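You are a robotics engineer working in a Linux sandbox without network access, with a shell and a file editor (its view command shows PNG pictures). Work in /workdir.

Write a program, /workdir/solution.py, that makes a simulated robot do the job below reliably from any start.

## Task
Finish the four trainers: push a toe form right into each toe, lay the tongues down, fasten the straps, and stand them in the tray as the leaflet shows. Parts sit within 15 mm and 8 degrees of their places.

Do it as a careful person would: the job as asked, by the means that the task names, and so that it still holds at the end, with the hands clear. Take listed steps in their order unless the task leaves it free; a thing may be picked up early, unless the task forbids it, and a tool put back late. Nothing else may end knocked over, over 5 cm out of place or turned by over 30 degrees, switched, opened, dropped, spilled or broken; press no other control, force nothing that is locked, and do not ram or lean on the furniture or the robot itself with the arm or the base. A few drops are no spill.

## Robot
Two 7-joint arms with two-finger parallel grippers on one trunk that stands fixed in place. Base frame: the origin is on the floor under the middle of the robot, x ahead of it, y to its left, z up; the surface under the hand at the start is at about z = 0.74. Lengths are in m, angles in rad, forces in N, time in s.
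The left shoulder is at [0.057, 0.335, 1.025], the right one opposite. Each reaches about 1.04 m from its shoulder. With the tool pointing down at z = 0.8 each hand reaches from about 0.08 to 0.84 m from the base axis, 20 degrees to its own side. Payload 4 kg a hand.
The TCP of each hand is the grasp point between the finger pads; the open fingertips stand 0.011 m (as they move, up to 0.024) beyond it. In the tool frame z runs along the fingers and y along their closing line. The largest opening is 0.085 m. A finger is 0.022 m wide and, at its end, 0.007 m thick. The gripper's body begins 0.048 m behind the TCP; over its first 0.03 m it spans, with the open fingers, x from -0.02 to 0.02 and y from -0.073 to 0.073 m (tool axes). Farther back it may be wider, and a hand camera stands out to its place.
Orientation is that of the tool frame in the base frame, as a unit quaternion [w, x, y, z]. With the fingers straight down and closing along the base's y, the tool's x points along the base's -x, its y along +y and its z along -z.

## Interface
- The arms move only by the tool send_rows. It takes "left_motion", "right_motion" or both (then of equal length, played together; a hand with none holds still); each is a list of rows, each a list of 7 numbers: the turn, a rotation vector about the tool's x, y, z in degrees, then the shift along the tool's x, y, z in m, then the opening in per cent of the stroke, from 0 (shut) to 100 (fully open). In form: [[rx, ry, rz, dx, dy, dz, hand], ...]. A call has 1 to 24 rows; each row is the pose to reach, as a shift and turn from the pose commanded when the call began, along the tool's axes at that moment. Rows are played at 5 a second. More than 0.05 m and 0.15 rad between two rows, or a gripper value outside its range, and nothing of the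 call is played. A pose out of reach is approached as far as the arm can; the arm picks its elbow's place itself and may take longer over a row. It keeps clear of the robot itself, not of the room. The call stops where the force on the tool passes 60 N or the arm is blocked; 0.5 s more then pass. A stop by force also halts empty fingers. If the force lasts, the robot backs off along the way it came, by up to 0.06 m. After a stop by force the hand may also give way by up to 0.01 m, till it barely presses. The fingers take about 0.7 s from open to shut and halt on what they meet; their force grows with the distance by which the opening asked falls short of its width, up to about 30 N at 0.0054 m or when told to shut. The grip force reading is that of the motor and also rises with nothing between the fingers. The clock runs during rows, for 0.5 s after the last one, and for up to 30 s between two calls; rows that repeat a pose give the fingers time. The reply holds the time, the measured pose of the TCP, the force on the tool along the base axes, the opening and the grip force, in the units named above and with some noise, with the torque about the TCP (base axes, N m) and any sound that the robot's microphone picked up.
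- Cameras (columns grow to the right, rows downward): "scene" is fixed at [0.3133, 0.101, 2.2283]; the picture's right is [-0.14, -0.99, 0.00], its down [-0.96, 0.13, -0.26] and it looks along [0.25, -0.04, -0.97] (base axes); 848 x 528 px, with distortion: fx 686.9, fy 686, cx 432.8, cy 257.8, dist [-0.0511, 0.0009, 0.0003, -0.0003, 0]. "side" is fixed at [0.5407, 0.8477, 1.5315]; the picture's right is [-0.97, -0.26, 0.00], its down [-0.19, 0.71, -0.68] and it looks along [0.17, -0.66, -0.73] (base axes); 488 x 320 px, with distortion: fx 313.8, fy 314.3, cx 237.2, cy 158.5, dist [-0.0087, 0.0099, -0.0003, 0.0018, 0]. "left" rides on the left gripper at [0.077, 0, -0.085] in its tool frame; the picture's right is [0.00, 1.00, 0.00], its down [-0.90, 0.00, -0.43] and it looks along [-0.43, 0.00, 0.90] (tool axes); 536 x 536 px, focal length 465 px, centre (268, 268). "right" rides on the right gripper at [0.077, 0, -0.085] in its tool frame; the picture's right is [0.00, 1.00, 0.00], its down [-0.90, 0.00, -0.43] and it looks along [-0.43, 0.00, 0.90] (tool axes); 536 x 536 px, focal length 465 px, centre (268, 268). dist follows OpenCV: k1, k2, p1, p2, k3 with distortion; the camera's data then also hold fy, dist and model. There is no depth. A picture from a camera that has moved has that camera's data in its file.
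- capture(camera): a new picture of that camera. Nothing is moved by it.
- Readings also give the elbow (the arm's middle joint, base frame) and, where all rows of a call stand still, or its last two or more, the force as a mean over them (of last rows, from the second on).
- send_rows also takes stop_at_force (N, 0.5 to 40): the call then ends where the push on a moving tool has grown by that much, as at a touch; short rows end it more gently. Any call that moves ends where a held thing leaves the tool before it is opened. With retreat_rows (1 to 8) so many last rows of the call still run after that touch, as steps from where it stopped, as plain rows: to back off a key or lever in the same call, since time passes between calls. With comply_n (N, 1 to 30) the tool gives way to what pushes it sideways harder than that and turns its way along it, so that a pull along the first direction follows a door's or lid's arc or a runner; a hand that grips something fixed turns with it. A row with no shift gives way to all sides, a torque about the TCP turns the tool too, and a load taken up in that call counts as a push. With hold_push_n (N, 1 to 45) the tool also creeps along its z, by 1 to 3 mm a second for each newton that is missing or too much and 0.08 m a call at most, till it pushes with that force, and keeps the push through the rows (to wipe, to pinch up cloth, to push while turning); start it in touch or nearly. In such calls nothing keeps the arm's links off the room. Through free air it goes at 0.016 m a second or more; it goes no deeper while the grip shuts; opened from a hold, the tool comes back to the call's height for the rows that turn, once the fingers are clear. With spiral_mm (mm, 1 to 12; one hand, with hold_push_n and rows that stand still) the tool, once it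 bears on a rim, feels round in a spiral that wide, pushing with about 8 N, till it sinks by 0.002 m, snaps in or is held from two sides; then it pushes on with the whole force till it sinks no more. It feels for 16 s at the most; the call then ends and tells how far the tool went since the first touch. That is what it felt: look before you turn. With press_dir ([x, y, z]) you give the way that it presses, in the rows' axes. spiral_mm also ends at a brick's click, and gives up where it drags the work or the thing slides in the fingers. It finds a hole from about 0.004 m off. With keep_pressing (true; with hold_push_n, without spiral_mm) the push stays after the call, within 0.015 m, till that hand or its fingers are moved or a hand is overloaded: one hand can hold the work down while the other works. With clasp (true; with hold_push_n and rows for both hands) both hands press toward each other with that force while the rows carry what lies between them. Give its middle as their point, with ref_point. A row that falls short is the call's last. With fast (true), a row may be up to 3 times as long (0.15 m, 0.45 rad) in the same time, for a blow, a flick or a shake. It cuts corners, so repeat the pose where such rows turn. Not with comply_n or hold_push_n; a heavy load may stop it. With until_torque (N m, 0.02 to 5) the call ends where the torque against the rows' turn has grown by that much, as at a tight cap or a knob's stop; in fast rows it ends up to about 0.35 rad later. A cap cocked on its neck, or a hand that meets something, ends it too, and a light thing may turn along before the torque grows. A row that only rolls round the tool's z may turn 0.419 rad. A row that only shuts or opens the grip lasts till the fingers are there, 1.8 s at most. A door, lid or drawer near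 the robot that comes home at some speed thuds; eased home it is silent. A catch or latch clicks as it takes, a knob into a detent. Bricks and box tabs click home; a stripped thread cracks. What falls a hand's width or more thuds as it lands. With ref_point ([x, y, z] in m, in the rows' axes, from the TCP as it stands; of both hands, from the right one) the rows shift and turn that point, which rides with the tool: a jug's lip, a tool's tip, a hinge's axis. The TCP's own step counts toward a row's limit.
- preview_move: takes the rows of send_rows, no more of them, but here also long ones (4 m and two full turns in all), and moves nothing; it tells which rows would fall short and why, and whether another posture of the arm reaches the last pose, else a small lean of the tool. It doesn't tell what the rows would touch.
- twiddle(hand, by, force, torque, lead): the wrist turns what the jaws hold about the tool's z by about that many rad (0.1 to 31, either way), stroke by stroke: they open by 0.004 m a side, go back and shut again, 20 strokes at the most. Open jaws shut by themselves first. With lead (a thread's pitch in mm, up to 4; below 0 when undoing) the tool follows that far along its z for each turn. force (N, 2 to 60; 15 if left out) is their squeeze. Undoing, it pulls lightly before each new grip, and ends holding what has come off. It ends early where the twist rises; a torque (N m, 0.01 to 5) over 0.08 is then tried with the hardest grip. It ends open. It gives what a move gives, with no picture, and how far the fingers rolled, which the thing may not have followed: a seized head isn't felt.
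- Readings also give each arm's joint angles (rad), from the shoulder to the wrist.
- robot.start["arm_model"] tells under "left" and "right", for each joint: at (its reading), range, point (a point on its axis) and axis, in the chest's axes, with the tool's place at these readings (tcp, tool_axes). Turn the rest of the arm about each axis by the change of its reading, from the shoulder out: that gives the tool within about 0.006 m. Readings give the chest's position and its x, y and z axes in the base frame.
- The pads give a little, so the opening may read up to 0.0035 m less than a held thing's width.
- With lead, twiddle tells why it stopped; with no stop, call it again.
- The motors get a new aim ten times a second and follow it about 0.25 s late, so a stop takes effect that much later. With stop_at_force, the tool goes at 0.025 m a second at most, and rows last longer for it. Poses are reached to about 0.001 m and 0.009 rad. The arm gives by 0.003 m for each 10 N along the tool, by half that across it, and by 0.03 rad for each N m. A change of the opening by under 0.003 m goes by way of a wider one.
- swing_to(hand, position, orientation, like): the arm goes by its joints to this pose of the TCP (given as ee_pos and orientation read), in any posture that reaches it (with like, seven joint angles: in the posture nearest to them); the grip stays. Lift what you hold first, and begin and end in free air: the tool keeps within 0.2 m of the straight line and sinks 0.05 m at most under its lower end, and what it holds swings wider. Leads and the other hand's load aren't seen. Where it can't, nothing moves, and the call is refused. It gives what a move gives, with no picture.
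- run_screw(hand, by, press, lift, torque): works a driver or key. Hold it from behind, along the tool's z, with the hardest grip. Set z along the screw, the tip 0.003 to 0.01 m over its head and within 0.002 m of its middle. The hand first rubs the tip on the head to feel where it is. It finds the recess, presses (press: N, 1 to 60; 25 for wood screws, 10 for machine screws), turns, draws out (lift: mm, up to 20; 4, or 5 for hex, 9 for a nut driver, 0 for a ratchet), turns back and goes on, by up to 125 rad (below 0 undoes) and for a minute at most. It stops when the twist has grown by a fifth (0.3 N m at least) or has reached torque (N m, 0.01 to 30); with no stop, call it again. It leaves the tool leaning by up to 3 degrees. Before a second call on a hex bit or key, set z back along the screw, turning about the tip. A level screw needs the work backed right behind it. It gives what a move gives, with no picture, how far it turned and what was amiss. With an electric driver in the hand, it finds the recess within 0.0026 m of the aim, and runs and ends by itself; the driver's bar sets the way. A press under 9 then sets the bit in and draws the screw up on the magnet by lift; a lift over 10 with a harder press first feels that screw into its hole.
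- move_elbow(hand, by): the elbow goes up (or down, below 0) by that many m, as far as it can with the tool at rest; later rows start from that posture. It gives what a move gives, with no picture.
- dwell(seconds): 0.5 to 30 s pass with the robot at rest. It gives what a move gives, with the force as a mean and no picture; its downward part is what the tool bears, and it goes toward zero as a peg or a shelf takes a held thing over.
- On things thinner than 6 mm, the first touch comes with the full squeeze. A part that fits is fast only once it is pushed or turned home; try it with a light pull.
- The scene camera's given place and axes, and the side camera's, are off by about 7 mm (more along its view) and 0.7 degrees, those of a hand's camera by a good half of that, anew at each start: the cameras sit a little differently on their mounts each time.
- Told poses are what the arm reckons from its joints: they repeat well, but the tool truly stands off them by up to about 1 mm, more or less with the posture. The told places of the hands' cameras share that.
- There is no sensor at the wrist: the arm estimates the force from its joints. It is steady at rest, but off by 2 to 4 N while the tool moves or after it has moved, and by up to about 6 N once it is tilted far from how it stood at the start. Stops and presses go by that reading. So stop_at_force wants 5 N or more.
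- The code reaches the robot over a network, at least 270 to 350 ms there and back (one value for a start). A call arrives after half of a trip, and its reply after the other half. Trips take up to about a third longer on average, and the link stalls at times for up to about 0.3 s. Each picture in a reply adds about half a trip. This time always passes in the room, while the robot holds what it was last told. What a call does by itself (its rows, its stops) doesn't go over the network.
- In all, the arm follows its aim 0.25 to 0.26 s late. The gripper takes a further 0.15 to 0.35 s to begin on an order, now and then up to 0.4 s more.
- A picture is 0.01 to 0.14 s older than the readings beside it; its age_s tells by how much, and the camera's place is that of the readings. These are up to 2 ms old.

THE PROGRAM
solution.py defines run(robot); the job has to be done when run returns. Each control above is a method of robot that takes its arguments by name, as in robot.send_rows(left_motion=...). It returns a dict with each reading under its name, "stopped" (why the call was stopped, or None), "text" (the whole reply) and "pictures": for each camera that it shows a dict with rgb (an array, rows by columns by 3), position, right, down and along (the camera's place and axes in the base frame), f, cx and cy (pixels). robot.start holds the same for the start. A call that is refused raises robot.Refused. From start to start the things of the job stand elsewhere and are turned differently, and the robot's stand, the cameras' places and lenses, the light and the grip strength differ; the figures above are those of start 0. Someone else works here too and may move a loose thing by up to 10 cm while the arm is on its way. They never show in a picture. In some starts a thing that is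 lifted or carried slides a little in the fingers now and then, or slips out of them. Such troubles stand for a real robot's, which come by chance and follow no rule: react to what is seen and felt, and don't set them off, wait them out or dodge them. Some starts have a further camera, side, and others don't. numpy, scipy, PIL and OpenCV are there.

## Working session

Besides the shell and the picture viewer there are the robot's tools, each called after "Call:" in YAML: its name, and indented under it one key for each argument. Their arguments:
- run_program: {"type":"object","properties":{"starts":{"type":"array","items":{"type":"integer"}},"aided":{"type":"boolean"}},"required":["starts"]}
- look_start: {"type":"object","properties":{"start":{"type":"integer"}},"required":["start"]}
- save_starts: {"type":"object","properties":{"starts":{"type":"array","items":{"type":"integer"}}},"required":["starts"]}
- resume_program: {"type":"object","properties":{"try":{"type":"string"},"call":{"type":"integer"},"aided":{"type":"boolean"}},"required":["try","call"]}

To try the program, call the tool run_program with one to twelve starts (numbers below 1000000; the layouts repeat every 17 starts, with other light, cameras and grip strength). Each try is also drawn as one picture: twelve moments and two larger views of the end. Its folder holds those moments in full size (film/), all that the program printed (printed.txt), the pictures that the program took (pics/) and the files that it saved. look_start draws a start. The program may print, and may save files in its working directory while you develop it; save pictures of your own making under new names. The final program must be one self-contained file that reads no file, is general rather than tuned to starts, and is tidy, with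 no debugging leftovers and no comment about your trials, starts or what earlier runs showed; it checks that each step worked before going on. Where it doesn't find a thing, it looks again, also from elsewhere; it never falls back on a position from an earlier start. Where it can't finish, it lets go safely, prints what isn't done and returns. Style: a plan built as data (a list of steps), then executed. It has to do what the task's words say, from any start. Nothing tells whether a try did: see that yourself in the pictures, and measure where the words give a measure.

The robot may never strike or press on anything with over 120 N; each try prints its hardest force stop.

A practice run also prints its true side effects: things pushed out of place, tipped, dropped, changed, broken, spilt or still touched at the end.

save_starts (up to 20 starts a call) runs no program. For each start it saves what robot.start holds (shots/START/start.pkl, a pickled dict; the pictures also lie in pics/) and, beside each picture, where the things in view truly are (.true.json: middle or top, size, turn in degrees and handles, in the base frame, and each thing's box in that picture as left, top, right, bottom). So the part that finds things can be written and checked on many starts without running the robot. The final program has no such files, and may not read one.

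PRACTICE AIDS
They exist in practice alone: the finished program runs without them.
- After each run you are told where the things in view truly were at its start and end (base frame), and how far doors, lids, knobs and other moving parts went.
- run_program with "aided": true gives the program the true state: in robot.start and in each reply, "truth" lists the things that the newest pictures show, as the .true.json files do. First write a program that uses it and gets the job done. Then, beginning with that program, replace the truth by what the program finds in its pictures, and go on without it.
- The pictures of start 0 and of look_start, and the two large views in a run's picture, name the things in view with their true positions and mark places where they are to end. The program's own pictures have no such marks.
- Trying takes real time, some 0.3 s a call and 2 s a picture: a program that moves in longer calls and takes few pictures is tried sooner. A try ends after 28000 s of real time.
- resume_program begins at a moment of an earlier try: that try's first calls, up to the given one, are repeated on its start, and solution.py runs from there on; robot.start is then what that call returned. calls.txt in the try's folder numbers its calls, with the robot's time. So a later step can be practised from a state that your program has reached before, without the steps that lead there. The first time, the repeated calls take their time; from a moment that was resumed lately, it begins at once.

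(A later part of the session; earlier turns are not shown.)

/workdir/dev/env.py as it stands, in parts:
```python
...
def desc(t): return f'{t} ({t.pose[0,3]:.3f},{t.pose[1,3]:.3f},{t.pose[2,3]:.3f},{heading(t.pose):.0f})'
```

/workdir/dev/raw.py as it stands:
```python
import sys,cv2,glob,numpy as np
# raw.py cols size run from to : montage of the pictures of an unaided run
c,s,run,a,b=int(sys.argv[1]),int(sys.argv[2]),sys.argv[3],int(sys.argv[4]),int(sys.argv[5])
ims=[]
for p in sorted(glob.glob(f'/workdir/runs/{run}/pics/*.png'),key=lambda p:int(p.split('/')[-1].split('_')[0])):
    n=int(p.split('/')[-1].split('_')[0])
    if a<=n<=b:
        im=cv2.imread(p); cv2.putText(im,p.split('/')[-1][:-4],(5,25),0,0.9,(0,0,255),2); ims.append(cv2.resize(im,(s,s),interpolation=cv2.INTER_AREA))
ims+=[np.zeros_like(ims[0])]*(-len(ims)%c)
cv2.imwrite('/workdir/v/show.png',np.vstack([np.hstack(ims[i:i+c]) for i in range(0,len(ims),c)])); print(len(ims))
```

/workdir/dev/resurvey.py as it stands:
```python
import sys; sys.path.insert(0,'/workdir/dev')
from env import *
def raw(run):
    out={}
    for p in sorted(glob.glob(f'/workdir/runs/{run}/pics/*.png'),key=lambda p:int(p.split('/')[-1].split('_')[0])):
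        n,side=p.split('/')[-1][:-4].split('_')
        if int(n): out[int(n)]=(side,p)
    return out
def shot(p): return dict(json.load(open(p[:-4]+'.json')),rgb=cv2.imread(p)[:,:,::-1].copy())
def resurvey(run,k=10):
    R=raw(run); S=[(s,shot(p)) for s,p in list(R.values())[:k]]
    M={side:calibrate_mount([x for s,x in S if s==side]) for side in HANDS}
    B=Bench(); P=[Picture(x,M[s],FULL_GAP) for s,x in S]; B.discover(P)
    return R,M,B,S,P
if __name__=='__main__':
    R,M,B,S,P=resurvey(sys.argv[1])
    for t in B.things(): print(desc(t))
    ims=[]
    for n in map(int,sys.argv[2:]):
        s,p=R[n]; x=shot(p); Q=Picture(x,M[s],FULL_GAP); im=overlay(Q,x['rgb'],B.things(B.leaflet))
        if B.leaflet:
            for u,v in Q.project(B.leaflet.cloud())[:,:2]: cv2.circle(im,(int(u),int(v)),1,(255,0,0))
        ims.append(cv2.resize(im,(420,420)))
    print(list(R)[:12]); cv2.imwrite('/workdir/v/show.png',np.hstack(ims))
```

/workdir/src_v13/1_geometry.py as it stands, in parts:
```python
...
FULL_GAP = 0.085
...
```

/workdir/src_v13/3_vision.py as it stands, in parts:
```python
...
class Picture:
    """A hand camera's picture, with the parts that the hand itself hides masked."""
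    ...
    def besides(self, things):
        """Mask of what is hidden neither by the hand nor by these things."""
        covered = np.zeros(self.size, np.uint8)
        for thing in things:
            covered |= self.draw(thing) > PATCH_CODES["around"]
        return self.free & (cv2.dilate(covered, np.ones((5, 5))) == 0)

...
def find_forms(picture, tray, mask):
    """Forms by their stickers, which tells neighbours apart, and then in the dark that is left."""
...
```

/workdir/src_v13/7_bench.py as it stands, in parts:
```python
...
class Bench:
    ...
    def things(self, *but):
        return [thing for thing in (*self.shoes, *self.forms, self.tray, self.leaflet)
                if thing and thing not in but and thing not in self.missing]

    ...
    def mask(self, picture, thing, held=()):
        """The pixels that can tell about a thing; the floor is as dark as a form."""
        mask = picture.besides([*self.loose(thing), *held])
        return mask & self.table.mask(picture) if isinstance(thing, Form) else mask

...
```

View /workdir/v/show.png

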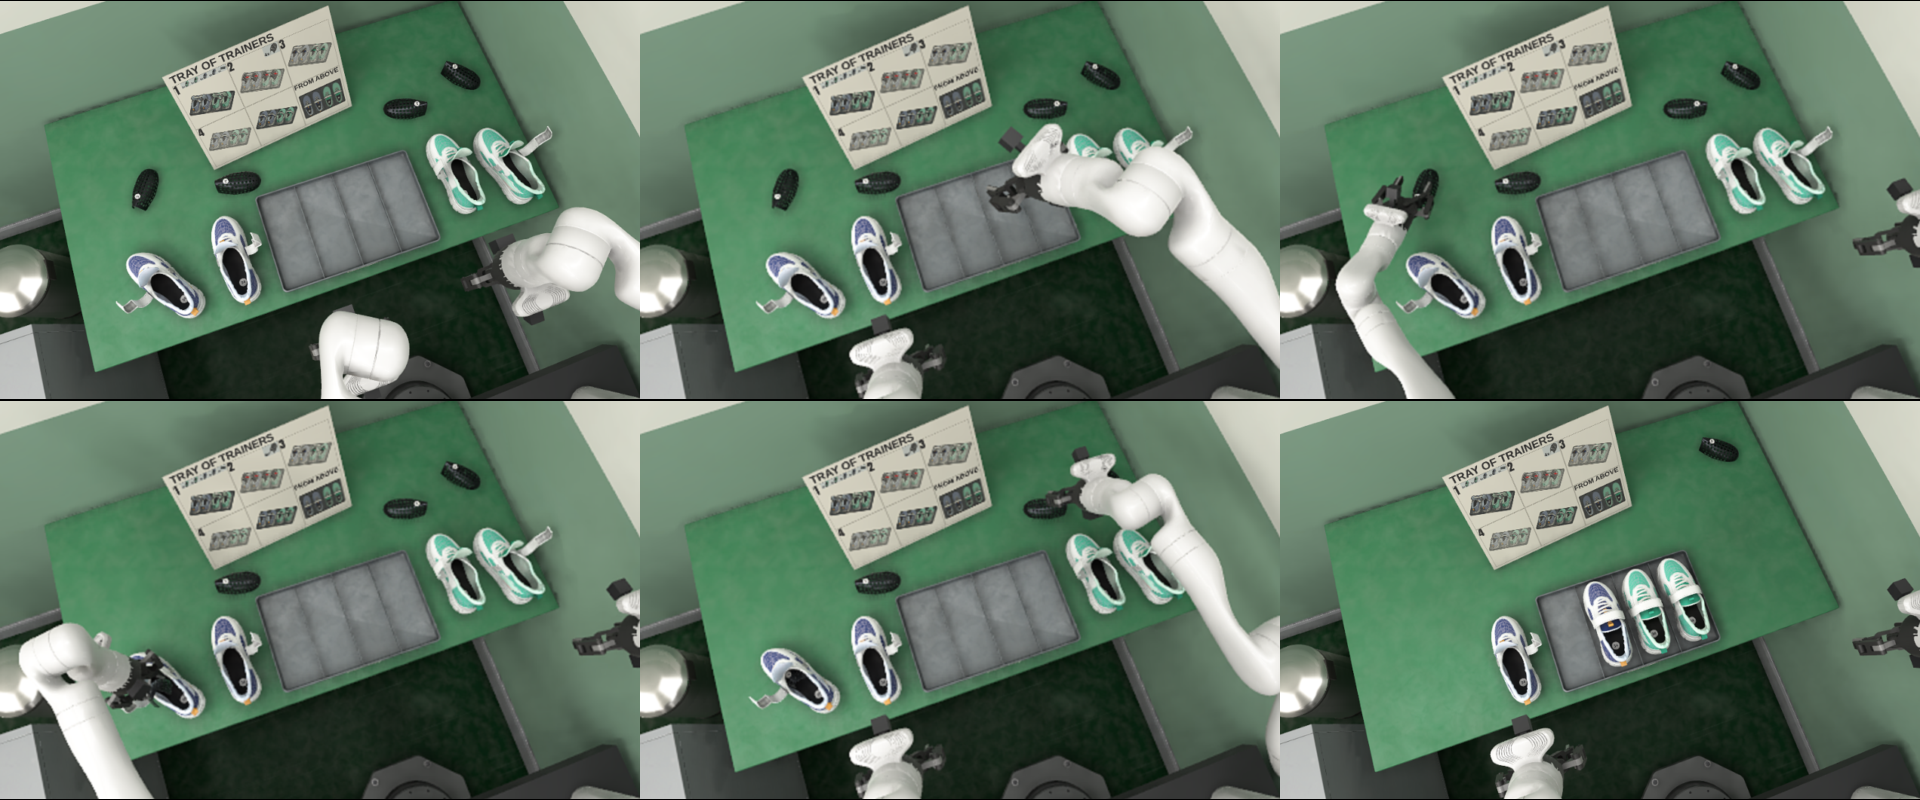

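```bash
cd /workdir && sed -n 85,135p runs/046_start169/calls.txt | cut -c1-150 | tr '\n' ';'; echo; ls runs/046_start169/pics/*.png | sed 's/.*\///' | head -50 | tr '\n' ' '
```

```text
85 234.3 s swing_to;86 235.8 s send_rows;87 236.1 s capture;88 241.0 s send_rows;89 243.8 s send_rows;90 245.8 s send_rows;91 248.1 s send_rows;92 251.4 s swing_to;93 251.8 s capture;94 256.1 s swing_to;95 259.5 s swing_to;96 259.8 s capture;97 264.6 s swing_to;98 265.0 s capture;99 267.7 s send_rows;100 268.9 s send_rows;101 271.1 s swing_to;102 273.1 s send_rows;103 273.4 s capture;104 276.7 s send_rows;105 280.3 s send_rows;106 282.4 s send_rows;107 284.2 s send_rows;108 286.4 s send_rows;109 290.1 s swing_to;110 290.4 s capture;111 294.9 s swing_to;112 295.2 s capture;113 297.6 s send_rows;114 301.4 s swing_to;115 303.4 s send_rows;116 303.7 s capture;117 307.0 s send_rows;118 308.6 s send_rows;119 313.2 s send_rows;120 313.6 s capture;121 315.3 s send_rows;122 319.0 s send_rows;123 320.6 s send_rows;124 323.2 s send_rows;125 325.0 s send_rows;126 326.8 s send_rows;127 328.6 s send_rows;128 330.8 s send_rows;129 332.5 s send_rows;130 334.9 s send_rows;131 336.5 s send_rows;132 338.1 s send_rows;133 340.1 s send_rows;134 343.3 s send_rows;135 345.2 s send_rows;
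000_left.png 000_right.png 000_scene.png 000_side.png 005_left.png 007_left.png 010_left.png 013_left.png 016_left.png 020_right.png 022_right.png 024_right.png 027_right.png 031_right.png 034_right.png 038_left.png 041_left.png 047_left.png 062_left.png 064_left.png 071_left.png 076_left.png 096_left.png 101_left.png 108_left.png 112_left.png 120_left.png 123_right.png 125_right.png 131_right.png 139_right.png 141_right.png 146_right.png 151_right.png 169_right.png 173_right.png 180_right.png 184_right.png 191_right.png 193_right.png 195_right.png 201_right.png 206_right.png 209_right.png 211_right.png 215_right.png 223_right.png 225_right.png 229_right.png 237_right.png 
```

```bash
cd /workdir && python3 dev/raw.py 5 330 046_start169 123 195
```

```text
15
```

View /workdir/v/show.png

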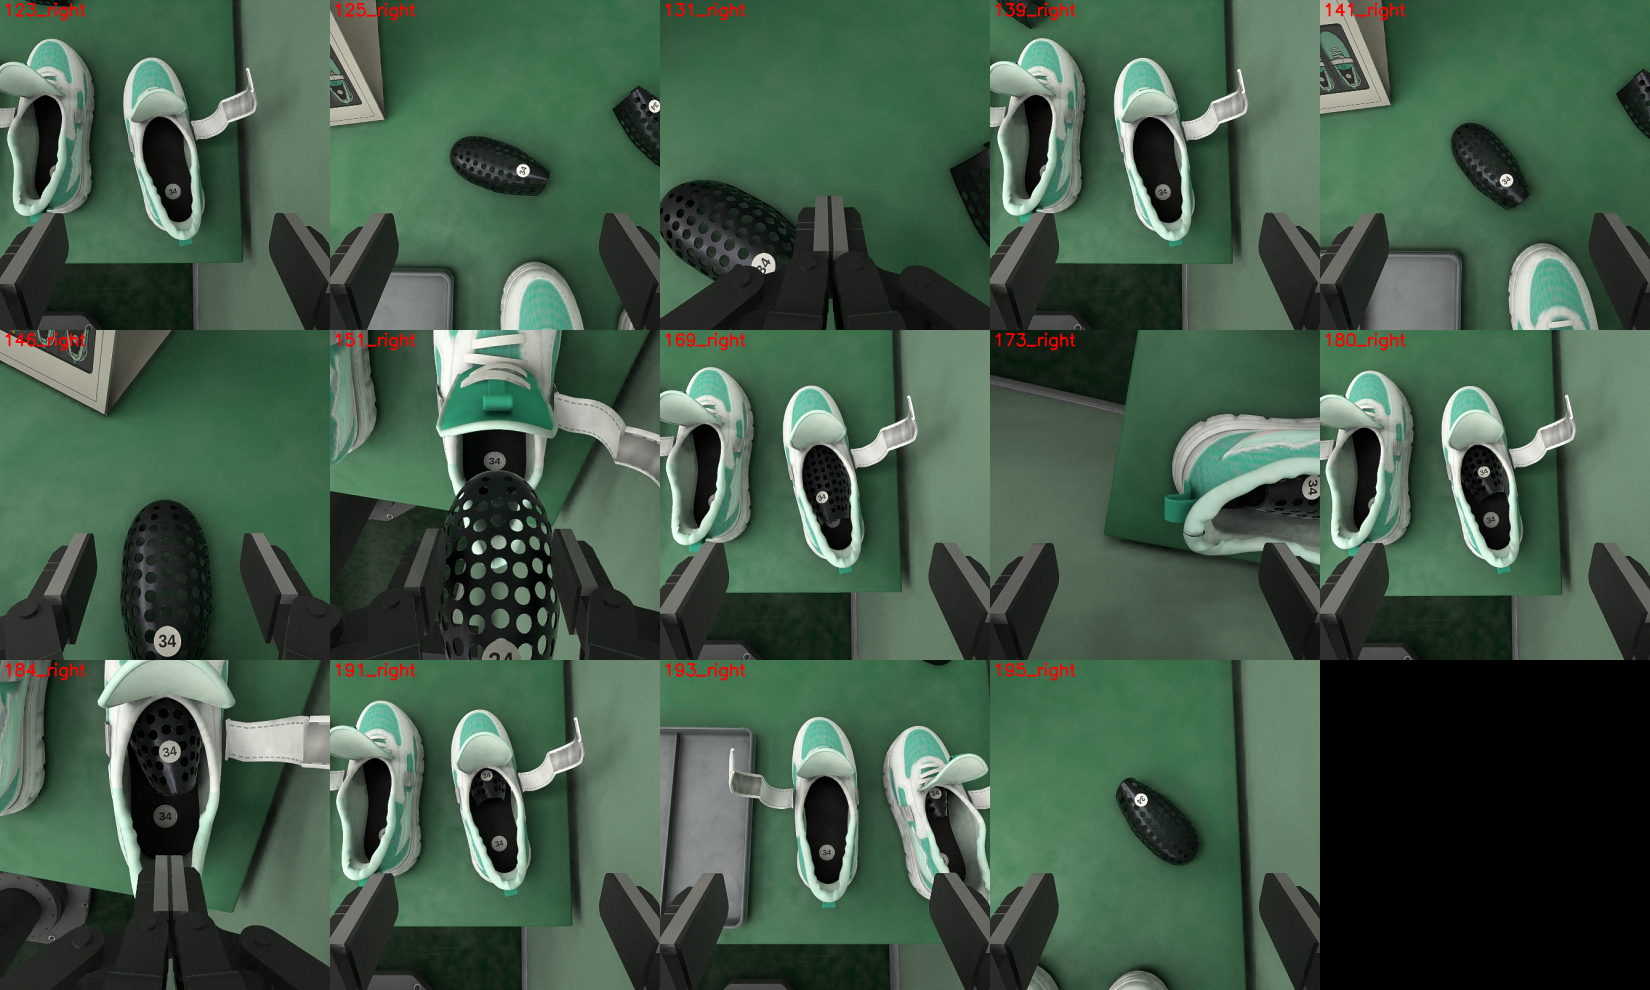

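```bash
cd /workdir && python3 dev/raw.py 5 330 046_start169 195 240
```

```text
15
```

View /workdir/v/show.png

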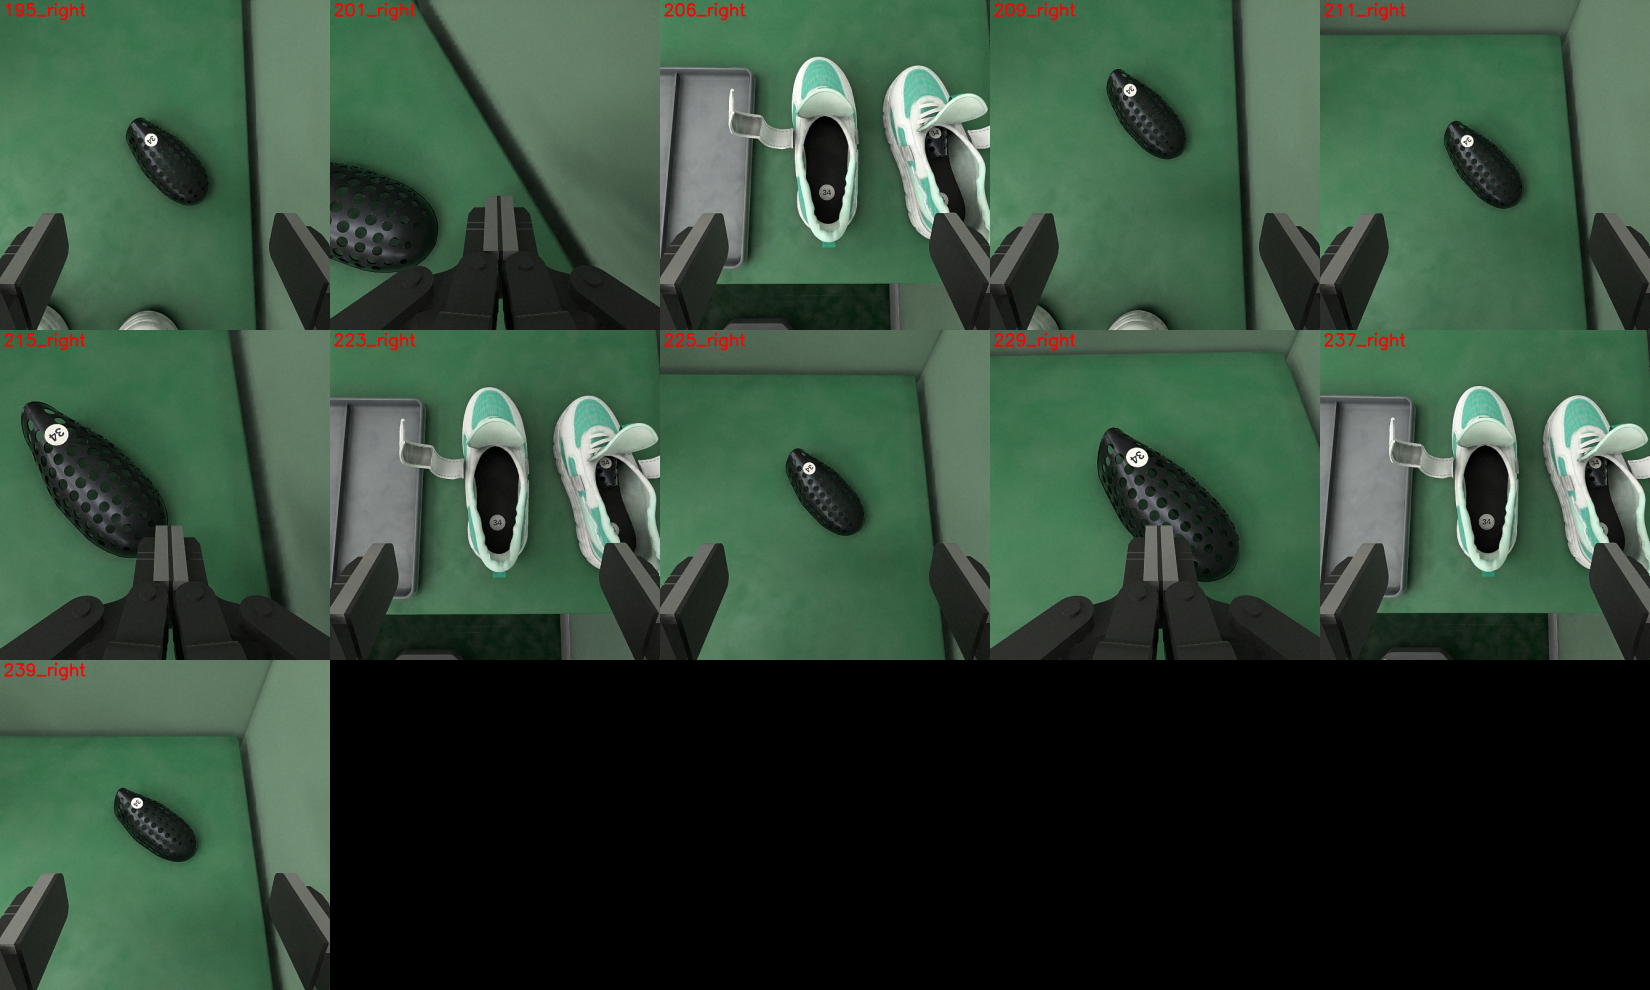

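```bash
cd /workdir/dev && cat > t169.py <<'E'
from resurvey import *
R,M,B,S,P=resurvey('046_start169')
print([desc(t) for t in B.things()],B.table)
for n in (195,209,211,225,239):
    s,p=R[n]; Q=Picture(shot(p),M[s],FULL_GAP)
    print(n,[desc(f) for f in find_forms(Q,B.tray,Q.besides(B.shoes)&B.table.mask(Q))])
pickle.dump([(type(t).__name__,t.pose) for t in B.things()],open('/tmp/b169.pkl','wb'))
E
python3 t169.py; cd ..; cat src/2_shapes.py | sed -n 1,176p
```

```text
['blue left trainer (0.683,0.372,0.740,4)', 'blue right trainer (0.681,0.556,0.740,34)', 'green left trainer (0.687,-0.382,0.740,13)', 'green right trainer (0.713,-0.243,0.740,1)', 'form (0.883,0.306,0.740,-98)', 'form (0.939,-0.193,0.740,73)', 'form (0.950,0.550,0.740,-29)', 'form (0.980,-0.390,0.740,-136)', 'tray (0.692,0.069,0.740,-1)', 'leaflet (0.969,0.152,0.740,8)'] Table(front=np.float64(0.5360000000000003), right=np.float64(-0.48399999999999954), left=np.float64(0.7820000000000016))
195 ['form (0.979,-0.390,0.740,-135)']
209 ['form (1.035,-0.376,0.740,-138)']
211 ['form (1.036,-0.376,0.740,-138)']
225 ['form (1.055,-0.358,0.740,-138)']
239 ['form (1.080,-0.363,0.740,-127)']
# ------------------------------------------------------------------------------------ shapes

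SOLE = [(-113, 0), (-110, 15), (-100, 29), (-85, 37), (-65, 38), (-40, 38), (-10, 40), (20, 42),
        (50, 43), (80, 38), (100, 30), (114, 17), (121, 0)]
UPPER = [(-103, 0), (-98, 16), (-80, 28), (-50, 34), (-20, 38), (20, 39), (50, 38), (80, 32),
         (100, 22), (113, 0)]
COLLAR = [(-113, 0, 102), (-109, 11, 101), (-97, 19, 96), (-80, 23, 86), (-60, 28, 81),
          (-45, 31, 85), (-30, 33, 88), (-10, 33, 81), (10, 30, 73), (24, 17, 69), (30, 0, 68)]
OPENING = [(-104, 0, 102), (-100, 9, 99), (-80, 15, 86), (-60, 19, 81), (-45, 22, 85),
           (-30, 25, 88), (-10, 26, 80), (5, 22, 73), (18, 14, 68), (24, 0, 66)]
INSOLE = [(-100, 0), (-98, 16), (-80, 26), (-50, 27), (-20, 28), (20, 33), (100, 30)]
TOE_MESH = [(68, 0, 57), (66, 11, 56), (58, 20, 56), (50, 26, 54), (70, 25, 51), (90, 19, 49),
            (102, 10, 48), (106, 0, 48)]
TOE_MIDDLE = mm(81, 0, 52)
TONGUE = [(0, 0, 0), (-8, 22, 3), (-11, 27, 30), (-10, 27, 50), (-7, 16, 66), (-3, 0, 73)]
STRAP_OPEN = [(38, 62), (54, 80), (65, 111), (84, 130), (85, 150), (70, 173)]
STRAP_SHUT = [(39, 62), (34, 80), (20, 92), (0, 96), (-20, 92), (-34, 80), (-40, 60)]
FORM_SECTIONS = [(-57.5, 15.3, 39.2), (-45, 21.1, 38.8), (-30, 25.4, 37.7), (-15, 29.3, 36),
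                 (0, 30.1, 33.5), (15, 29.8, 30.4), (30, 27.9, 26.8), (42, 23.3, 22.5),
                 (50, 17.5, 17.5), (55, 10.1, 10.4), (57.5, 5.1, 1.3)]
FORM_ARCHES = [np.array([mm(x, width * math.cos(t), height * abs(math.sin(t)) ** 1.22)
                         for t in np.linspace(0, math.pi, 11)])
               for x, width, height in FORM_SECTIONS]
FORM_SHELL = skin(*FORM_ARCHES)
# The air holes in a form's tail, from the middle of its sticker.
TAIL_HOLES = ring([(-6.7, 7.6, -1.5), (-17, 7.4, -2.5), (-4.4, 14.7, -8.5), (-14, 13, -9.5)])
# Other ways for a form to lie than on its base; from its nose it settles on its base.
UPTURN = pose(mm(2.5, 0, 32), turn("y", 11) @ turn("x", 180))
UPTURNED_BULK = carry(UPTURN, np.vstack([FORM_SHELL, skin(*(arch[::10] for arch in FORM_ARCHES))]))
ON_SIDE = pose(mm(0, 20, 0), turn("x", 90))
ON_NOSE = pose(mm(57, 0, 3), turn("y", 59)) @ pose(mm(-57, 0, 0))
WAIST = 0.048  # the opening at which a form is held
RIM = 0.058  # the same for an upturned form
WAIST_HEIGHT = 0.016  # just under its shoulders, which keep it from sliding out
FORK = 0.038  # the opening that fits round a form's rear without squeezing it
FORM_SPREAD = 47  # mm from its middle at which a form bears on the table, on the whole
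FORM_LINE = 1.5  # mm toward a shoe's inner side at which a form lies straight in the toe
HOME = 4.5  # mm short of the toe within which a form counts as pushed right in
TRAY_HALF = mm(131, 212)
TRAY_HEIGHT = 0.024
TRAY_FLOOR = 0.005
BAY_WIDTH = 0.104


def disc(x, z, radius):
    angles = np.linspace(0, 2 * math.pi, 12, endpoint=False)
    return np.array([mm(x + radius * math.cos(t), radius * math.sin(t), z) for t in angles])


def rectangle(half_x, half_y, z):
    return np.array([(-half_x, -half_y, z), (half_x, -half_y, z), (half_x, half_y, z),
                     (-half_x, half_y, z), (-half_x, -half_y, z)])


def tongue_outline(down):
    return carry(pose(mm(31, 0, 68), turn("y", -60 if down else 0)), ring(TONGUE))


def strap_edges(side, shut):
    bends = STRAP_SHUT if shut else STRAP_OPEN
    return [np.array([mm(x, side * y, z) for y, z in bends]) for x in (-8, 14)]


@lru_cache(maxsize=None)
def shoe_surface(side, tongue_down, strapped):
    tongue = tongue_outline(tongue_down)
    half = len(tongue) // 2
    return np.vstack([skin(ring(SOLE, 3), ring(SOLE, 27), ring(UPPER, 45), ring(COLLAR)),
                      skin(tongue[:half], tongue[[0, half]], tongue[half:][::-1]),
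                      skin(*strap_edges(side, strapped))])


@dataclass(eq=False)
class Thing:
    pose: np.ndarray

    def cloud(self):
        return carry(self.pose, self.surface)

    def __str__(self):
        return type(self).__name__.lower()


@dataclass
class Seat:
    """How a form sits in a shoe."""

    shortfall: float = math.inf  # mm by which it is short of the toe
    skew: float = 0.0  # mm by which its tail lies left of the middle
    lie: str = "flat"  # or "perched" on the collars, "standing" between them, or "rolled" over


@dataclass(eq=False)
class Shoe(Thing):
    colour: str
    side: int  # where the strap is hinged: +1 (its left) on a right shoe, -1 on a left shoe
    seat: Seat = None
    tongue_down: bool = False
    strapped: bool = False
    straightenings: int = 0

    @property
    def filled(self):
        """The form is home, and as straight as it will go within the task's tolerance."""
        leeway = min(4.5 + 0.8 * self.straightenings, 9.3)
        return (bool(self.seat) and self.seat.shortfall < HOME
                and abs(self.seat.skew - FORM_LINE * self.side) < leeway)

    @property
    def surface(self):
        return shoe_surface(self.side, self.tongue_down, self.strapped)

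    def __str__(self):
        return f"{self.colour} {'right' if self.side > 0 else 'left'} trainer"


@dataclass(eq=False)
class Form(Thing):
    upturned: bool = False
    tries: int = 0  # since it was last carried as planned

    @property
    def surface(self):
        return UPTURNED_BULK if self.upturned else FORM_SHELL

    def crowds(self, frame):
        """Whether a shoe in that pose would leave no room for the fingers beside this form."""
        return bool(np.all(np.abs(carry(inverse(frame), self.pose[:3, 3])[:2]) < mm(140, 112)))


class Tray(Thing):
    """Its x runs along the bays, away from the wall that is labelled for the heels."""

    surface = np.vstack(
        [skin(rectangle(*TRAY_HALF, 0.008), rectangle(*TRAY_HALF, TRAY_HEIGHT),
              rectangle(*(TRAY_HALF - 0.004), TRAY_HEIGHT))]
        + [skin(np.array([(x, k * BAY_WIDTH, 0.012) for x in (-TRAY_HALF[0], TRAY_HALF[0])]))
           for k in (-1, 0, 1)])

    def bay(self, number):
        """Middle of a bay's floor, counted from the left as seen from the heel side."""
        return self.pose @ pose((0, (1.5 - number) * BAY_WIDTH, TRAY_FLOOR))

    def holds(self, points):
        """Whether a point, or any of several, is over the tray."""
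        return bool((np.abs(carry(inverse(self.pose), points)[..., :2]) < TRAY_HALF).all(-1).any())


class Leaflet(Thing):
    """A card that leans back over its foot; its origin is the middle of its front edge."""

    edges = [mm((x, -210, z), (x, 210, z)) for x, z in ((0, 0), (139, 265), (193, 0))]
    surface = skin(*edges, edges[0], spacing=0.012) * (1, 1.015, 1) - mm(3, 0, 0)


def finger_reach(gap):
    """How far the fingertips stand beyond the TCP; they swing forward as they close."""
    return 0.011 + 0.95 * (math.sqrt(0.05715 ** 2 - (gap / 2 - 0.005) ** 2) - 0.0431)


def hand_boxes(gap):
    """The half y > 0 of the hand as boxes in the tool frame, from the fingertip to the wrist."""
    h, tip, wide = 500 * gap, 1000 * finger_reach(gap), gap / FULL_GAP
    return mm((-11, 11, h, h + 8, tip - 10, tip),
              (-11, 11, h, h + 14, tip - 40, tip - 10),
              (-14, 14, h, h + 22, tip - 46, tip - 38),
              (-20, 20, h, h + 31, tip - 60, tip - 45),
              (-20, 20, 0, 46 + 27 * wide, tip - 75, tip - 60),
              (-20, 20, 0, 62 + 11 * wide, -95, tip - 75),
              (-38, 38, 0, 42, -165, -65),
              (30, 100, 0, 24, -120, -80),
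              (-60, -30, 0, 20, -120, -84),
              (40, 95, 0, 45, -168, -140),
              (-48, 48, 0, 48, -350, -140))
```

```bash
cd /workdir
cat dev/log.py; cat dev/p.sh dev/d.sh; grep -c "" runs/045_*/printed.txt; grep -H "in its bay:" runs/03[4-9]_*/printed.txt runs/04*/printed.txt | cut -c1-140
```

```text
# ======================= development logging (not part of the solution) =======================
import pickle as _pk, copy as _cp, time as _tm, traceback as _tb, sys as _sys
class _Spy:
    def __init__(s, r): s.r = r; s.start = r.start; s.Refused = r.Refused; s.n = 0; s.t = 0; s.truth = []; s.prev = {}; s.worker = None; s.hold = (None,); s.setbacks = 0
    def __getattr__(s, name):
        f = getattr(s.r, name)
        def call(**kw):
            s.n += 1
            try: rep = f(**kw)
            except s.r.Refused as e:
                print(f'   #{s.n} REFUSED {name} {e}'); raise
            s.t = rep.get('t', s.t)
            if rep.get('truth'): s.truth = rep['truth']; s.watch()
            odd = [l for l in rep['text'].split('\n') if l and not l.startswith(('left_', 'right_', 'chest', 't:', 'stops so')) and 'joints allow' not in l]
            if name != 'capture' and (odd or rep['stopped']):
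                h = kw.get('hand') or ('left' if 'left_motion' in kw else 'right')
                print(f'   #{s.n} {name}', ' | '.join(odd)[:260], rep[h + '_contact_force'])
            if name != 'capture' and s.worker and s.truth and hasattr(s.worker, 'bench'):
                try: s.detail(name, kw, rep)
                except Exception as e: print('LOG', repr(e))
            if name == 'capture':
                w = s.worker; h = [h for h in w.hands if h.side == kw['camera']][0]
                stack = [f.name for f in _tb.extract_stack()][::-1]
                tag = '<'.join(n for n in stack[1:stack.index('run')] if n not in ('capture', 'picture', 'call', 'show', 'wrapper', '<listcomp>', '<genexpr>'))
                dump = lambda t: (type(t).__name__, {k: v for k, v in vars(t).items() if k != 'seat'})
                _pk.dump(dict(tag=tag, t=s.t, shot={k: v for k, v in rep['pictures'][h.side].items() if k != 'rgb'}, side=h.side, mount=h.mount, gap=h.gap, load=dump(h.load) if h.load else None, things=[dump(t) for t in w.bench.things()], truth=s.truth), open(f'cap_{s.n:03d}.pkl', 'wb'))
            return rep
        return call
    def detail(s, name, kw, rep):
        side = kw.get('hand') or ('left' if 'left_motion' in kw else 'right'); h = [h for h in s.worker.hands if h.side == side][0]
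        w, x, y, z = rep[side + '_orientation']; T = pose(rep[side + '_ee_pos'], Rotation.from_quat((x, y, z, w)).as_matrix())
        stack = [f for f in _tb.extract_stack() if hasattr(Worker, f.name) or f.name == '_run']
        out = f'#{s.n} t{s.t:.0f} {stack[-1].name}:{stack[-1].lineno} {side[0]} {np.round(T[:3,3],3)} g{1000*rep[side + "_finger_gap"]:.1f} F{rep[side + "_contact_force"]}'
        near = sorted((t for t in s.truth if 'yaw' in t and t['name'] != 'pair tray'), key=lambda t: math.dist(t['centre'], T[:3, 3]))
        if h.load:
            want = 'toe form' if isinstance(h.load, Form) else str(h.load); P = T @ h.load.pose
            t = [t for t in near if t['name'] == want]
            if t:
                t = t[0]; off = np.round(1000 * carry(inverse(P), t['centre']) - (0, 0, 20 if want == 'toe form' else 53)); tilt = t['tilt'] - math.degrees(math.acos(min(1, P[2, 2])))
                out += f' inhand {off} dtilt {tilt:.0f} dyaw {wrapped(t["yaw"] + 90 - heading(P)):.0f}'
                key = np.r_[off, tilt / 2]
                if s.hold[0] is not h.load: s.hold = (h.load, np.zeros(4))
                if np.abs(key - s.hold[1]).max() > 4: print('      INHAND', out); s.hold = (h.load, key)
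        shoe = [t for t in near if t['name'].endswith('trainer')]
        if shoe and math.dist(shoe[0]['centre'], T[:3, 3]) < 0.16:
            k = [k for k in s.worker.bench.shoes if str(k) == shoe[0]['name']]
            if k: out += ' | ' + s.about(k[0])
        open('detail.txt', 'a').write(out + '\n')
    def watch(s):
        k = 0
        for t in s.truth:
            if 'yaw' not in t: continue
            key = t['name']
            if key == 'toe form':
                key += str(k); k += 1
                if sum(u['name'] == 'toe form' for u in s.truth) < 4: continue
            p = np.array(t['centre']); q = s.prev.get(key); s.prev[key] = p
            if q is not None and np.linalg.norm(p - q) > 0.006 and q[2] < 0.80 and p[2] < 0.80 and not any(h.load and math.dist(h.pose[:3, 3], q) < 0.07 for h in s.worker.hands):
                print(f'      #{s.n} TRUE MOVE {key} {q} -> {p} yaw {t["yaw"]} tilt {t["tilt"]}')
    def about(s, thing):
        name = {'form': 'toe form', 'tray': 'pair tray'}.get(str(thing), str(thing))
        out = f'{thing} ({thing.pose[0,3]:.3f},{thing.pose[1,3]:.3f},{heading(thing.pose):.0f})'
        ts = [t for t in s.truth if t['name'] == name]
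        if not ts: return out
        t = min(ts, key=lambda t: math.dist(t['centre'][:2], thing.pose[:2, 3])); T = level(*t['centre'][:2], t['yaw'] + 90, 0.74)
        out += ' err(%.1f,%.1f,%.1f) z%.3f tilt%s' % (*(thing.pose[:2, 3] - T[:2, 3]) * 1000, wrapped(heading(thing.pose) - heading(T)), t['foot_top_z'][0], t['tilt'])
        if isinstance(thing, Shoe):
            out += ' T/S ' + str([k['now'] for part in ('tongue', 'strap') for k in s.truth if k['name'] == name[:-7] + part])
            for f in s.truth:
                if f['name'] == 'toe form' and math.dist(f['centre'], t['centre']) < 0.075:
                    out += f" form {np.round(carry(inverse(T), f['centre']) * 1000)} t{f['tilt']} y{wrapped(f['yaw'] - t['yaw']):.0f}"
        return out
def _wrap(name, spy):
    f = getattr(Worker, name)
    def show(a):
        if isinstance(a, Motion):
            R = a.legs[0].goals[-1]; g = a.purpose[0] if isinstance(a.purpose, tuple) else a.purpose
            pred = f' -> ({g[0,3]:.3f},{g[1,3]:.3f},{heading(g):.0f})' if isinstance(g, np.ndarray) else ''
            return pred + f'[{a.hand.side} cost {a.cost:.1f} at {np.round(R[:3,3],3)} yaw {heading(R):.0f} tilt {math.degrees(math.acos(-R[2,2])):.0f} roll {math.degrees(math.asin(R[2,1])):.0f}]'
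        return getattr(a, 'side', None) if isinstance(a, Hand) else getattr(a, '__name__', str(a))
    def wrapper(self, *a, **k):
        if name not in ('look_at', 'inspect'): print(f'#{spy.n} t{spy.t:.0f} {name}', *[show(x) for x in a if not isinstance(x, np.ndarray)])
        r = f(self, *a, **k)
        if name == 'look_at': print(f'  #{spy.n} saw', spy.about(a[0]))
        if name == 'inspect': print('       state', *(('None', 0) if not a[0].seat else (a[0].seat.lie, 0) if a[0].seat.lie != 'flat' else (a[0].seat.shortfall, a[0].seat.skew)), int(a[0].tongue_down), int(a[0].strapped))
        if name == 'recover':
            spy.setbacks = spy.setbacks + 1
            if spy.setbacks > 24: raise RuntimeError('too many setbacks')
        return r
    setattr(Worker, name, wrapper)
_run = run
def run(robot):
    spy = _Spy(robot); init = Worker.__init__
    def spied(self, r): spy.worker = self; init(self, r)
    Worker.__init__ = spied
    for n in ('look_at', 'inspect', 'move_form', 'insert_form', 'put_back', 'nudge_form', 'put_form_in', 'stroke', 'ease_form', 'move_shoe', 'search', 'recover', 'read_label', 'right_shoe', 'extract_form'):
        if hasattr(Worker, n): _wrap(n, spy)
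    try: _run(spy)
    except Exception: print(_tb.format_exc())
    print('END', spy.n, 'calls', spy.t, 's; cpu', round(_tm.process_time()))
    print('\n' * 2490)
#!/bin/bash
# p.sh run from to : printed lines between two call numbers
awk -v a=${2:-0} -v b=${3:-99999} '{ if (match($0,/#[0-9]+/)) n=substr($0,RSTART+1,RLENGTH-1)+0; if (n>=a&&n<=b&&NF) print }' /workdir/runs/$1/printed.txt | grep -v "^       state" | sed -E 's/ trainer//g; s/np.float64//g; s/ +/ /g; s/the force on the tool changed by as much as was asked.*got/TOUCH/; s/ z0.740 tilt0//' | cut -c1-${W:-170}
#!/bin/bash
# d.sh run from to : detail lines
awk -v a=$2 -v b=$3 '{n=substr($1,2)+0; if(n>=a&&n<=b) print}' /workdir/runs/$1/detail.txt | sed -E 's/ trainer \([^)]*\)//; s/ z0.740 tilt0//; s/ +/ /g; s/\. / /g; s/\.\]/]/g'
runs/045_start100/printed.txt:2708
runs/045_start121/printed.txt:2764
runs/045_start134/printed.txt:2683
runs/045_start156/printed.txt:2680
runs/045_start159/printed.txt:2697
runs/045_start163/printed.txt:2719
runs/045_start164/printed.txt:2733
runs/045_start168/printed.txt:2736
runs/034_start124/printed.txt:green left trainer in its bay: the right hand was stopped on its way
runs/034_start124/printed.txt:green left trainer in its bay: found no way to move the green left trainer
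runs/034_start124/printed.txt:green left trainer in its bay: found no way to move the green left trainer
runs/034_start124/printed.txt:green left trainer in its bay: found no way to move the green left trainer
runs/034_start124/printed.txt:green left trainer in its bay: found no way to move the green left trainer
runs/034_start124/printed.txt:green left trainer in its bay: found no way to move the green left trainer
runs/034_start124/printed.txt:green left trainer in its bay: found no way to move the green left trainer
runs/034_start124/printed.txt:green left trainer in its bay: found no way to move the green left trainer
runs/034_start124/printed.txt:green left trainer in its bay: found no way to move the green left trainer
runs/034_start124/printed.txt:green left trainer in its bay: found no way to move the green left trainer
runs/034_start124/printed.txt:green left trainer in its bay: found no way to move the green left trainer
runs/034_start124/printed.txt:green left trainer in its bay: found no way to move the green left trainer
runs/034_start124/printed.txt:green left trainer in its bay: found no way to move the green left trainer
runs/034_start124/printed.txt:green right trainer in its bay: found no way to move the green right trainer
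runs/034_start124/printed.txt:green right trainer in its bay: found no way to move the green right trainer
runs/034_start131/printed.txt:blue right trainer in its bay: lost sight of the blue right trainer
runs/034_start131/printed.txt:blue right trainer in its bay: lost sight of the blue right trainer
runs/034_start131/printed.txt:blue right trainer in its bay: lost sight of the blue right trainer
runs/038_start107/printed.txt:green right trainer in its bay: the right hand was stopped on its way
runs/040_start164/printed.txt:blue right trainer in its bay: the left hand was stopped on its way
runs/040_start168/printed.txt:blue left trainer in its bay: found no way to the bay
runs/045_start100/printed.txt:green right trainer in its bay: the right hand has no proper hold
runs/045_start121/printed.txt:green left trainer in its bay: the right hand was stopped on its way
runs/045_start121/printed.txt:green right trainer in its bay: the right hand has no proper hold
runs/046_start169/printed.txt:blue right trainer in its bay: the left hand was stopped on its way
runs/046_start172/printed.txt:blue left trainer in its bay: the left hand has no proper hold
runs/046_start172/printed.txt:blue left trainer in its bay: the left hand has no proper hold
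runs/046_start175/printed.txt:green left trainer in its bay: the right hand has no proper hold
```

```bash
cd /workdir && for r in 045_start100 045_start121 038_start107; do echo == $r; grep -n -B7 -A6 "in its bay: the" runs/$r/printed.txt | grep -v state | sed -E 's/ trainer//g; s/ +/ /g' | cut -c1-230; done
```

```text
== 045_start100
155- #469 saw green right (0.672,-0.215,-7) err(0.3,1.6,-0.1) z0.740 tilt0 T/S [-0.0, -0.0] form [50. 1. 43.] t1 y-3
157- #472 saw tray (0.633,0.077,178) err(-1.8,2.4,0.6) z0.740 tilt0
158-#472 t1141 move_shoe green right [right cost 1.9 at [ 0.641 -0.211 0.864] yaw -7 tilt 0 roll 0]
159- #479 TRUE MOVE toe form2 [ 0.723 -0.22 0.783] -> [ 0.695 -0.213 0.783] yaw -105.0 tilt 0
160- INHAND #479 t1159 move_shoe:2213 r [ 0.641 -0.211 0.855] g62.5 F[0.3, 0.0, -0.3] inhand [-22. 5. -51.] dtilt -0 dyaw -5
161:green right in its bay: the right hand has no proper hold
162-#479 t1159 recover
163- #480 send_rows stopped in row 1 (right hand): the held thing left the tool; the commanded pose is now the measured one [-1.2, -0.8, 2.2]
164- INHAND #480 t1160 recover:1884 r [ 0.641 -0.21 0.858] g12.7 F[-1.2, -0.8, 2.2] inhand [-23. -0. -55.] dtilt -0 dyaw -4
165-#480 t1160 put_back right
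166- #481 send_rows stopped in row 4 (right hand): the force on the tool changed by as much as was asked; the commanded pose now lies on the row's line, as far along as the tool got [-0.8, -0.4, 1.2]
167-#483 t1166 search green right
== 045_start121
202- #536 saw green left (0.684,-0.363,21) err(0.2,0.6,0.0) z0.740 tilt0 T/S [-0.0, -0.0] form [50. -0. 43.] t1 y2
204- #539 saw tray (0.650,0.089,-1) err(-0.8,0.1,0.1) z0.740 tilt0
205-#539 t1325 move_shoe green left [right cost 1.4 at [ 0.653 -0.375 0.864] yaw 21 tilt 5 roll 0]
206- #546 TRUE MOVE toe form3 [ 0.731 -0.347 0.783] -> [ 0.716 -0.352 0.783] yaw -65.0 tilt 1
207- #546 send_rows stopped in row 9 (right hand): the held thing left the tool; the commanded pose is now the measured one [0.2, 2.0, 0.7]
208- INHAND #546 t1343 move_shoe:2213 r [ 0.653 -0.375 0.895] g0.0 F[0.2, 2.0, 0.7] inhand [-16. 2. -91.] dtilt -0 dyaw 2
209:green left in its bay: the right hand was stopped on its way
210-#546 t1343 recover
211-#549 t1349 search green left
212- #557 saw green left (0.669,-0.367,22) err(0.4,0.5,-0.7) z0.740 tilt0 T/S [-0.0, -0.0] form [49. -5. 43.] t1 y2
214- #560 saw tray (0.651,0.089,-1) err(-0.3,0.1,0.1) z0.740 tilt0
215-#560 t1370 move_shoe green left [right cost 1.4 at [ 0.639 -0.379 0.864] yaw 22 tilt 5 roll 0]
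--
218- #576 saw green right (0.658,-0.212,-10) err(0.6,0.3,-0.2) z0.740 tilt0 T/S [-0.0, -0.0] form [52. 1. 43.] t1 y0
220- #579 saw tray (0.651,0.089,-1) err(-0.3,0.1,0.1) z0.740 tilt0
221-#579 t1415 move_shoe green right [right cost 1.4 at [ 0.624 -0.206 0.864] yaw -10 tilt 10 roll 0]
222- #586 TRUE MOVE toe form2 [ 0.709 -0.218 0.783] -> [ 0.7 -0.22 0.783] yaw -102.0 tilt 1
223- INHAND #586 t1432 move_shoe:2213 r [ 0.625 -0.205 0.864] g15.2 F[-4.2, -1.4, 14.0] inhand [ -7. -0. -61.] dtilt -0 dyaw -2
224:green right in its bay: the right hand has no proper hold
225-#586 t1432 recover
226-#587 t1434 put_back right
227- #588 send_rows stopped in row 8 (right hand): the force on the tool changed by as much as was asked; the commanded pose now lies on the row's line, as far along as the tool got [-0.4, 0.7, 1.6]
228-#590 t1441 search green right
229- #594 saw green right (0.652,-0.209,-13) err(0.4,0.7,-0.6) z0.740 tilt0 T/S [-0.0, -0.0] form [49. 0. 43.] t1 y1
== 038_start107
168- #519 saw green right (0.711,-0.222,-8) err(0.9,0.3,0.3) z0.740 tilt0 T/S [-0.0, -0.0] form [50. 2. 43.] t1 y-3
170- #522 saw tray (0.714,0.081,1) err(0.2,0.0,-0.0) z0.740 tilt0
171-#522 t1238 move_shoe green right [right cost 1.1 at [ 0.677 -0.217 0.864] yaw -8 tilt 10 roll 0]
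172- #529 TRUE MOVE toe form2 [ 0.76 -0.226 0.783] -> [ 0.741 -0.222 0.783] yaw -103.0 tilt 1
173- #529 send_rows stopped in row 5 (right hand): the held thing left the tool; the commanded pose is now the measured one [-0.1, -0.6, 8.0]
174- INHAND #529 t1254 move_shoe:2160 r [ 0.679 -0.217 0.86 ] g12.3 F[-0.1, -0.6, 8.0] inhand [-20. 1. -56.] dtilt -1 dyaw -1
175:green right in its bay: the right hand was stopped on its way
176-#529 t1254 recover
177-#530 t1256 put_back right
178- #532 send_rows stopped in row 3 (right hand): the force on the tool passed its limit at 63 N (the readings are from after the stop); the commanded pose is now the measured one [-1.8, 1.6, 4.9]
179-#534 t1263 search green right
180- #538 saw green right (0.696,-0.215,-10) err(0.5,0.6,0.1) z0.740 tilt0 T/S [-0.0, -0.0] form [46. 4. 43.] t1 y-4
```

```bash
cd /workdir && grep -H "INHAND.*move_shoe" runs/03[4-9]_*/printed.txt runs/04*/printed.txt | sed -E 's/runs\///; s/\/printed.txt: +INHAND//; s/ +/ /g' | cut -c1-150; echo; grep -h "move_shoe.*inhand" runs/04[1-5]_*/detail.txt runs/03[78]_*/detail.txt | grep -o " g[0-9.]* " | sort | uniq -c | sort -k2 | tr '\n' ' '
```

```text
034_start124 #515 t1210 move_shoe:2023 r [ 0.677 -0.368 0.904] g0.0 F[0.7, 1.5, 2.0] inhand [ -16. 3. -100.] dtilt -0 dyaw -2
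034_start124 #586 t1366 move_shoe:2023 l [0.682 0.368 0.844] g62.5 F[0.9, 0.8, 0.4] inhand [-16. -1. -41.] dtilt -0 dyaw -1
034_start124 #603 t1397 move_shoe:2023 l [0.665 0.239 0.844] g73.3 F[0.5, 0.8, -4.1] inhand [-1. -0. -5.] dtilt -0 dyaw 0
034_start131 #36 t111 move_shoe:2023 r [ 0.611 -0.416 0.829] g8.0 F[0.7, -2.2, 3.8] inhand [-1. -9. -1.] dtilt -0 dyaw -3
034_start131 #37 t113 move_shoe:2023 r [ 0.612 -0.343 0.828] g8.0 F[1.4, -3.1, 0.7] inhand [-1. -7. 9.] dtilt 16 dyaw -2
035_start132 #328 t812 move_shoe:2063 r [ 0.602 -0.294 0.828] g8.8 F[-2.7, -1.0, 2.8] inhand [1. 5. 1.] dtilt -0 dyaw 1
035_start132 #329 t813 move_shoe:2063 r [ 0.602 -0.323 0.828] g8.8 F[-0.3, 0.2, 0.2] inhand [0. 6. 4.] dtilt 8 dyaw 1
035_start132 #631 t1504 move_shoe:2063 l [0.684 0.383 0.829] g8.5 F[-2.6, -1.3, 3.0] inhand [-1. 5. -0.] dtilt 1 dyaw 2
035_start132 #710 t1702 move_shoe:2063 l [0.682 0.403 0.829] g8.8 F[1.2, -2.0, 3.0] inhand [-2. 5. -0.] dtilt -0 dyaw 1
035_start132 #711 t1704 move_shoe:2063 l [0.66 0.378 0.829] g8.5 F[3.0, 0.3, 2.7] inhand [-1. 6. 6.] dtilt 10 dyaw 1
036_start142 #383 t929 move_shoe:2119 l [0.808 0.421 0.813] g72.8 F[-0.5, 0.5, -1.5] inhand [-5. -0. -9.] dtilt -0 dyaw 1
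036_start148 #36 t106 move_shoe:2119 r [ 0.61 -0.416 0.828] g8.5 F[-0.6, 1.1, 2.2] inhand [-0. -9. -0.] dtilt -0 dyaw -3
036_start148 #37 t108 move_shoe:2119 r [ 0.612 -0.344 0.829] g8.5 F[2.2, -0.4, -0.2] inhand [-0. -9. 5.] dtilt 7 dyaw -2
038_start100 #323 t798 move_shoe:2160 r [ 0.717 -0.368 0.814] g73.2 F[0.6, 0.7, -0.5] inhand [-15. 0. -10.] dtilt -0 dyaw 2
038_start107 #529 t1254 move_shoe:2160 r [ 0.679 -0.217 0.86 ] g12.3 F[-0.1, -0.6, 8.0] inhand [-20. 1. -56.] dtilt -1 dyaw -1
038_start12 #36 t115 move_shoe:2160 r [ 0.611 -0.416 0.828] g8.2 F[-0.3, 0.2, -1.4] inhand [-2. -9. 0.] dtilt -0 dyaw -4
038_start131 #36 t113 move_shoe:2160 r [ 0.61 -0.416 0.828] g8.0 F[1.6, -0.9, 2.2] inhand [-1. -8. -0.] dtilt -0 dyaw -3
045_start100 #479 t1159 move_shoe:2213 r [ 0.641 -0.211 0.855] g62.5 F[0.3, 0.0, -0.3] inhand [-22. 5. -51.] dtilt -0 dyaw -5
045_start121 #546 t1343 move_shoe:2213 r [ 0.653 -0.375 0.895] g0.0 F[0.2, 2.0, 0.7] inhand [-16. 2. -91.] dtilt -0 dyaw 2
045_start121 #586 t1432 move_shoe:2213 r [ 0.625 -0.205 0.864] g15.2 F[-4.2, -1.4, 14.0] inhand [ -7. -0. -61.] dtilt -0 dyaw -2

      1  g0.0        1  g12.3        1  g15.2        1  g62.5       15  g72.7        1  g72.8        3  g72.9       49  g73.1      137  g73.2      138  g73.3        3  g8.0        3  g8.2  
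```

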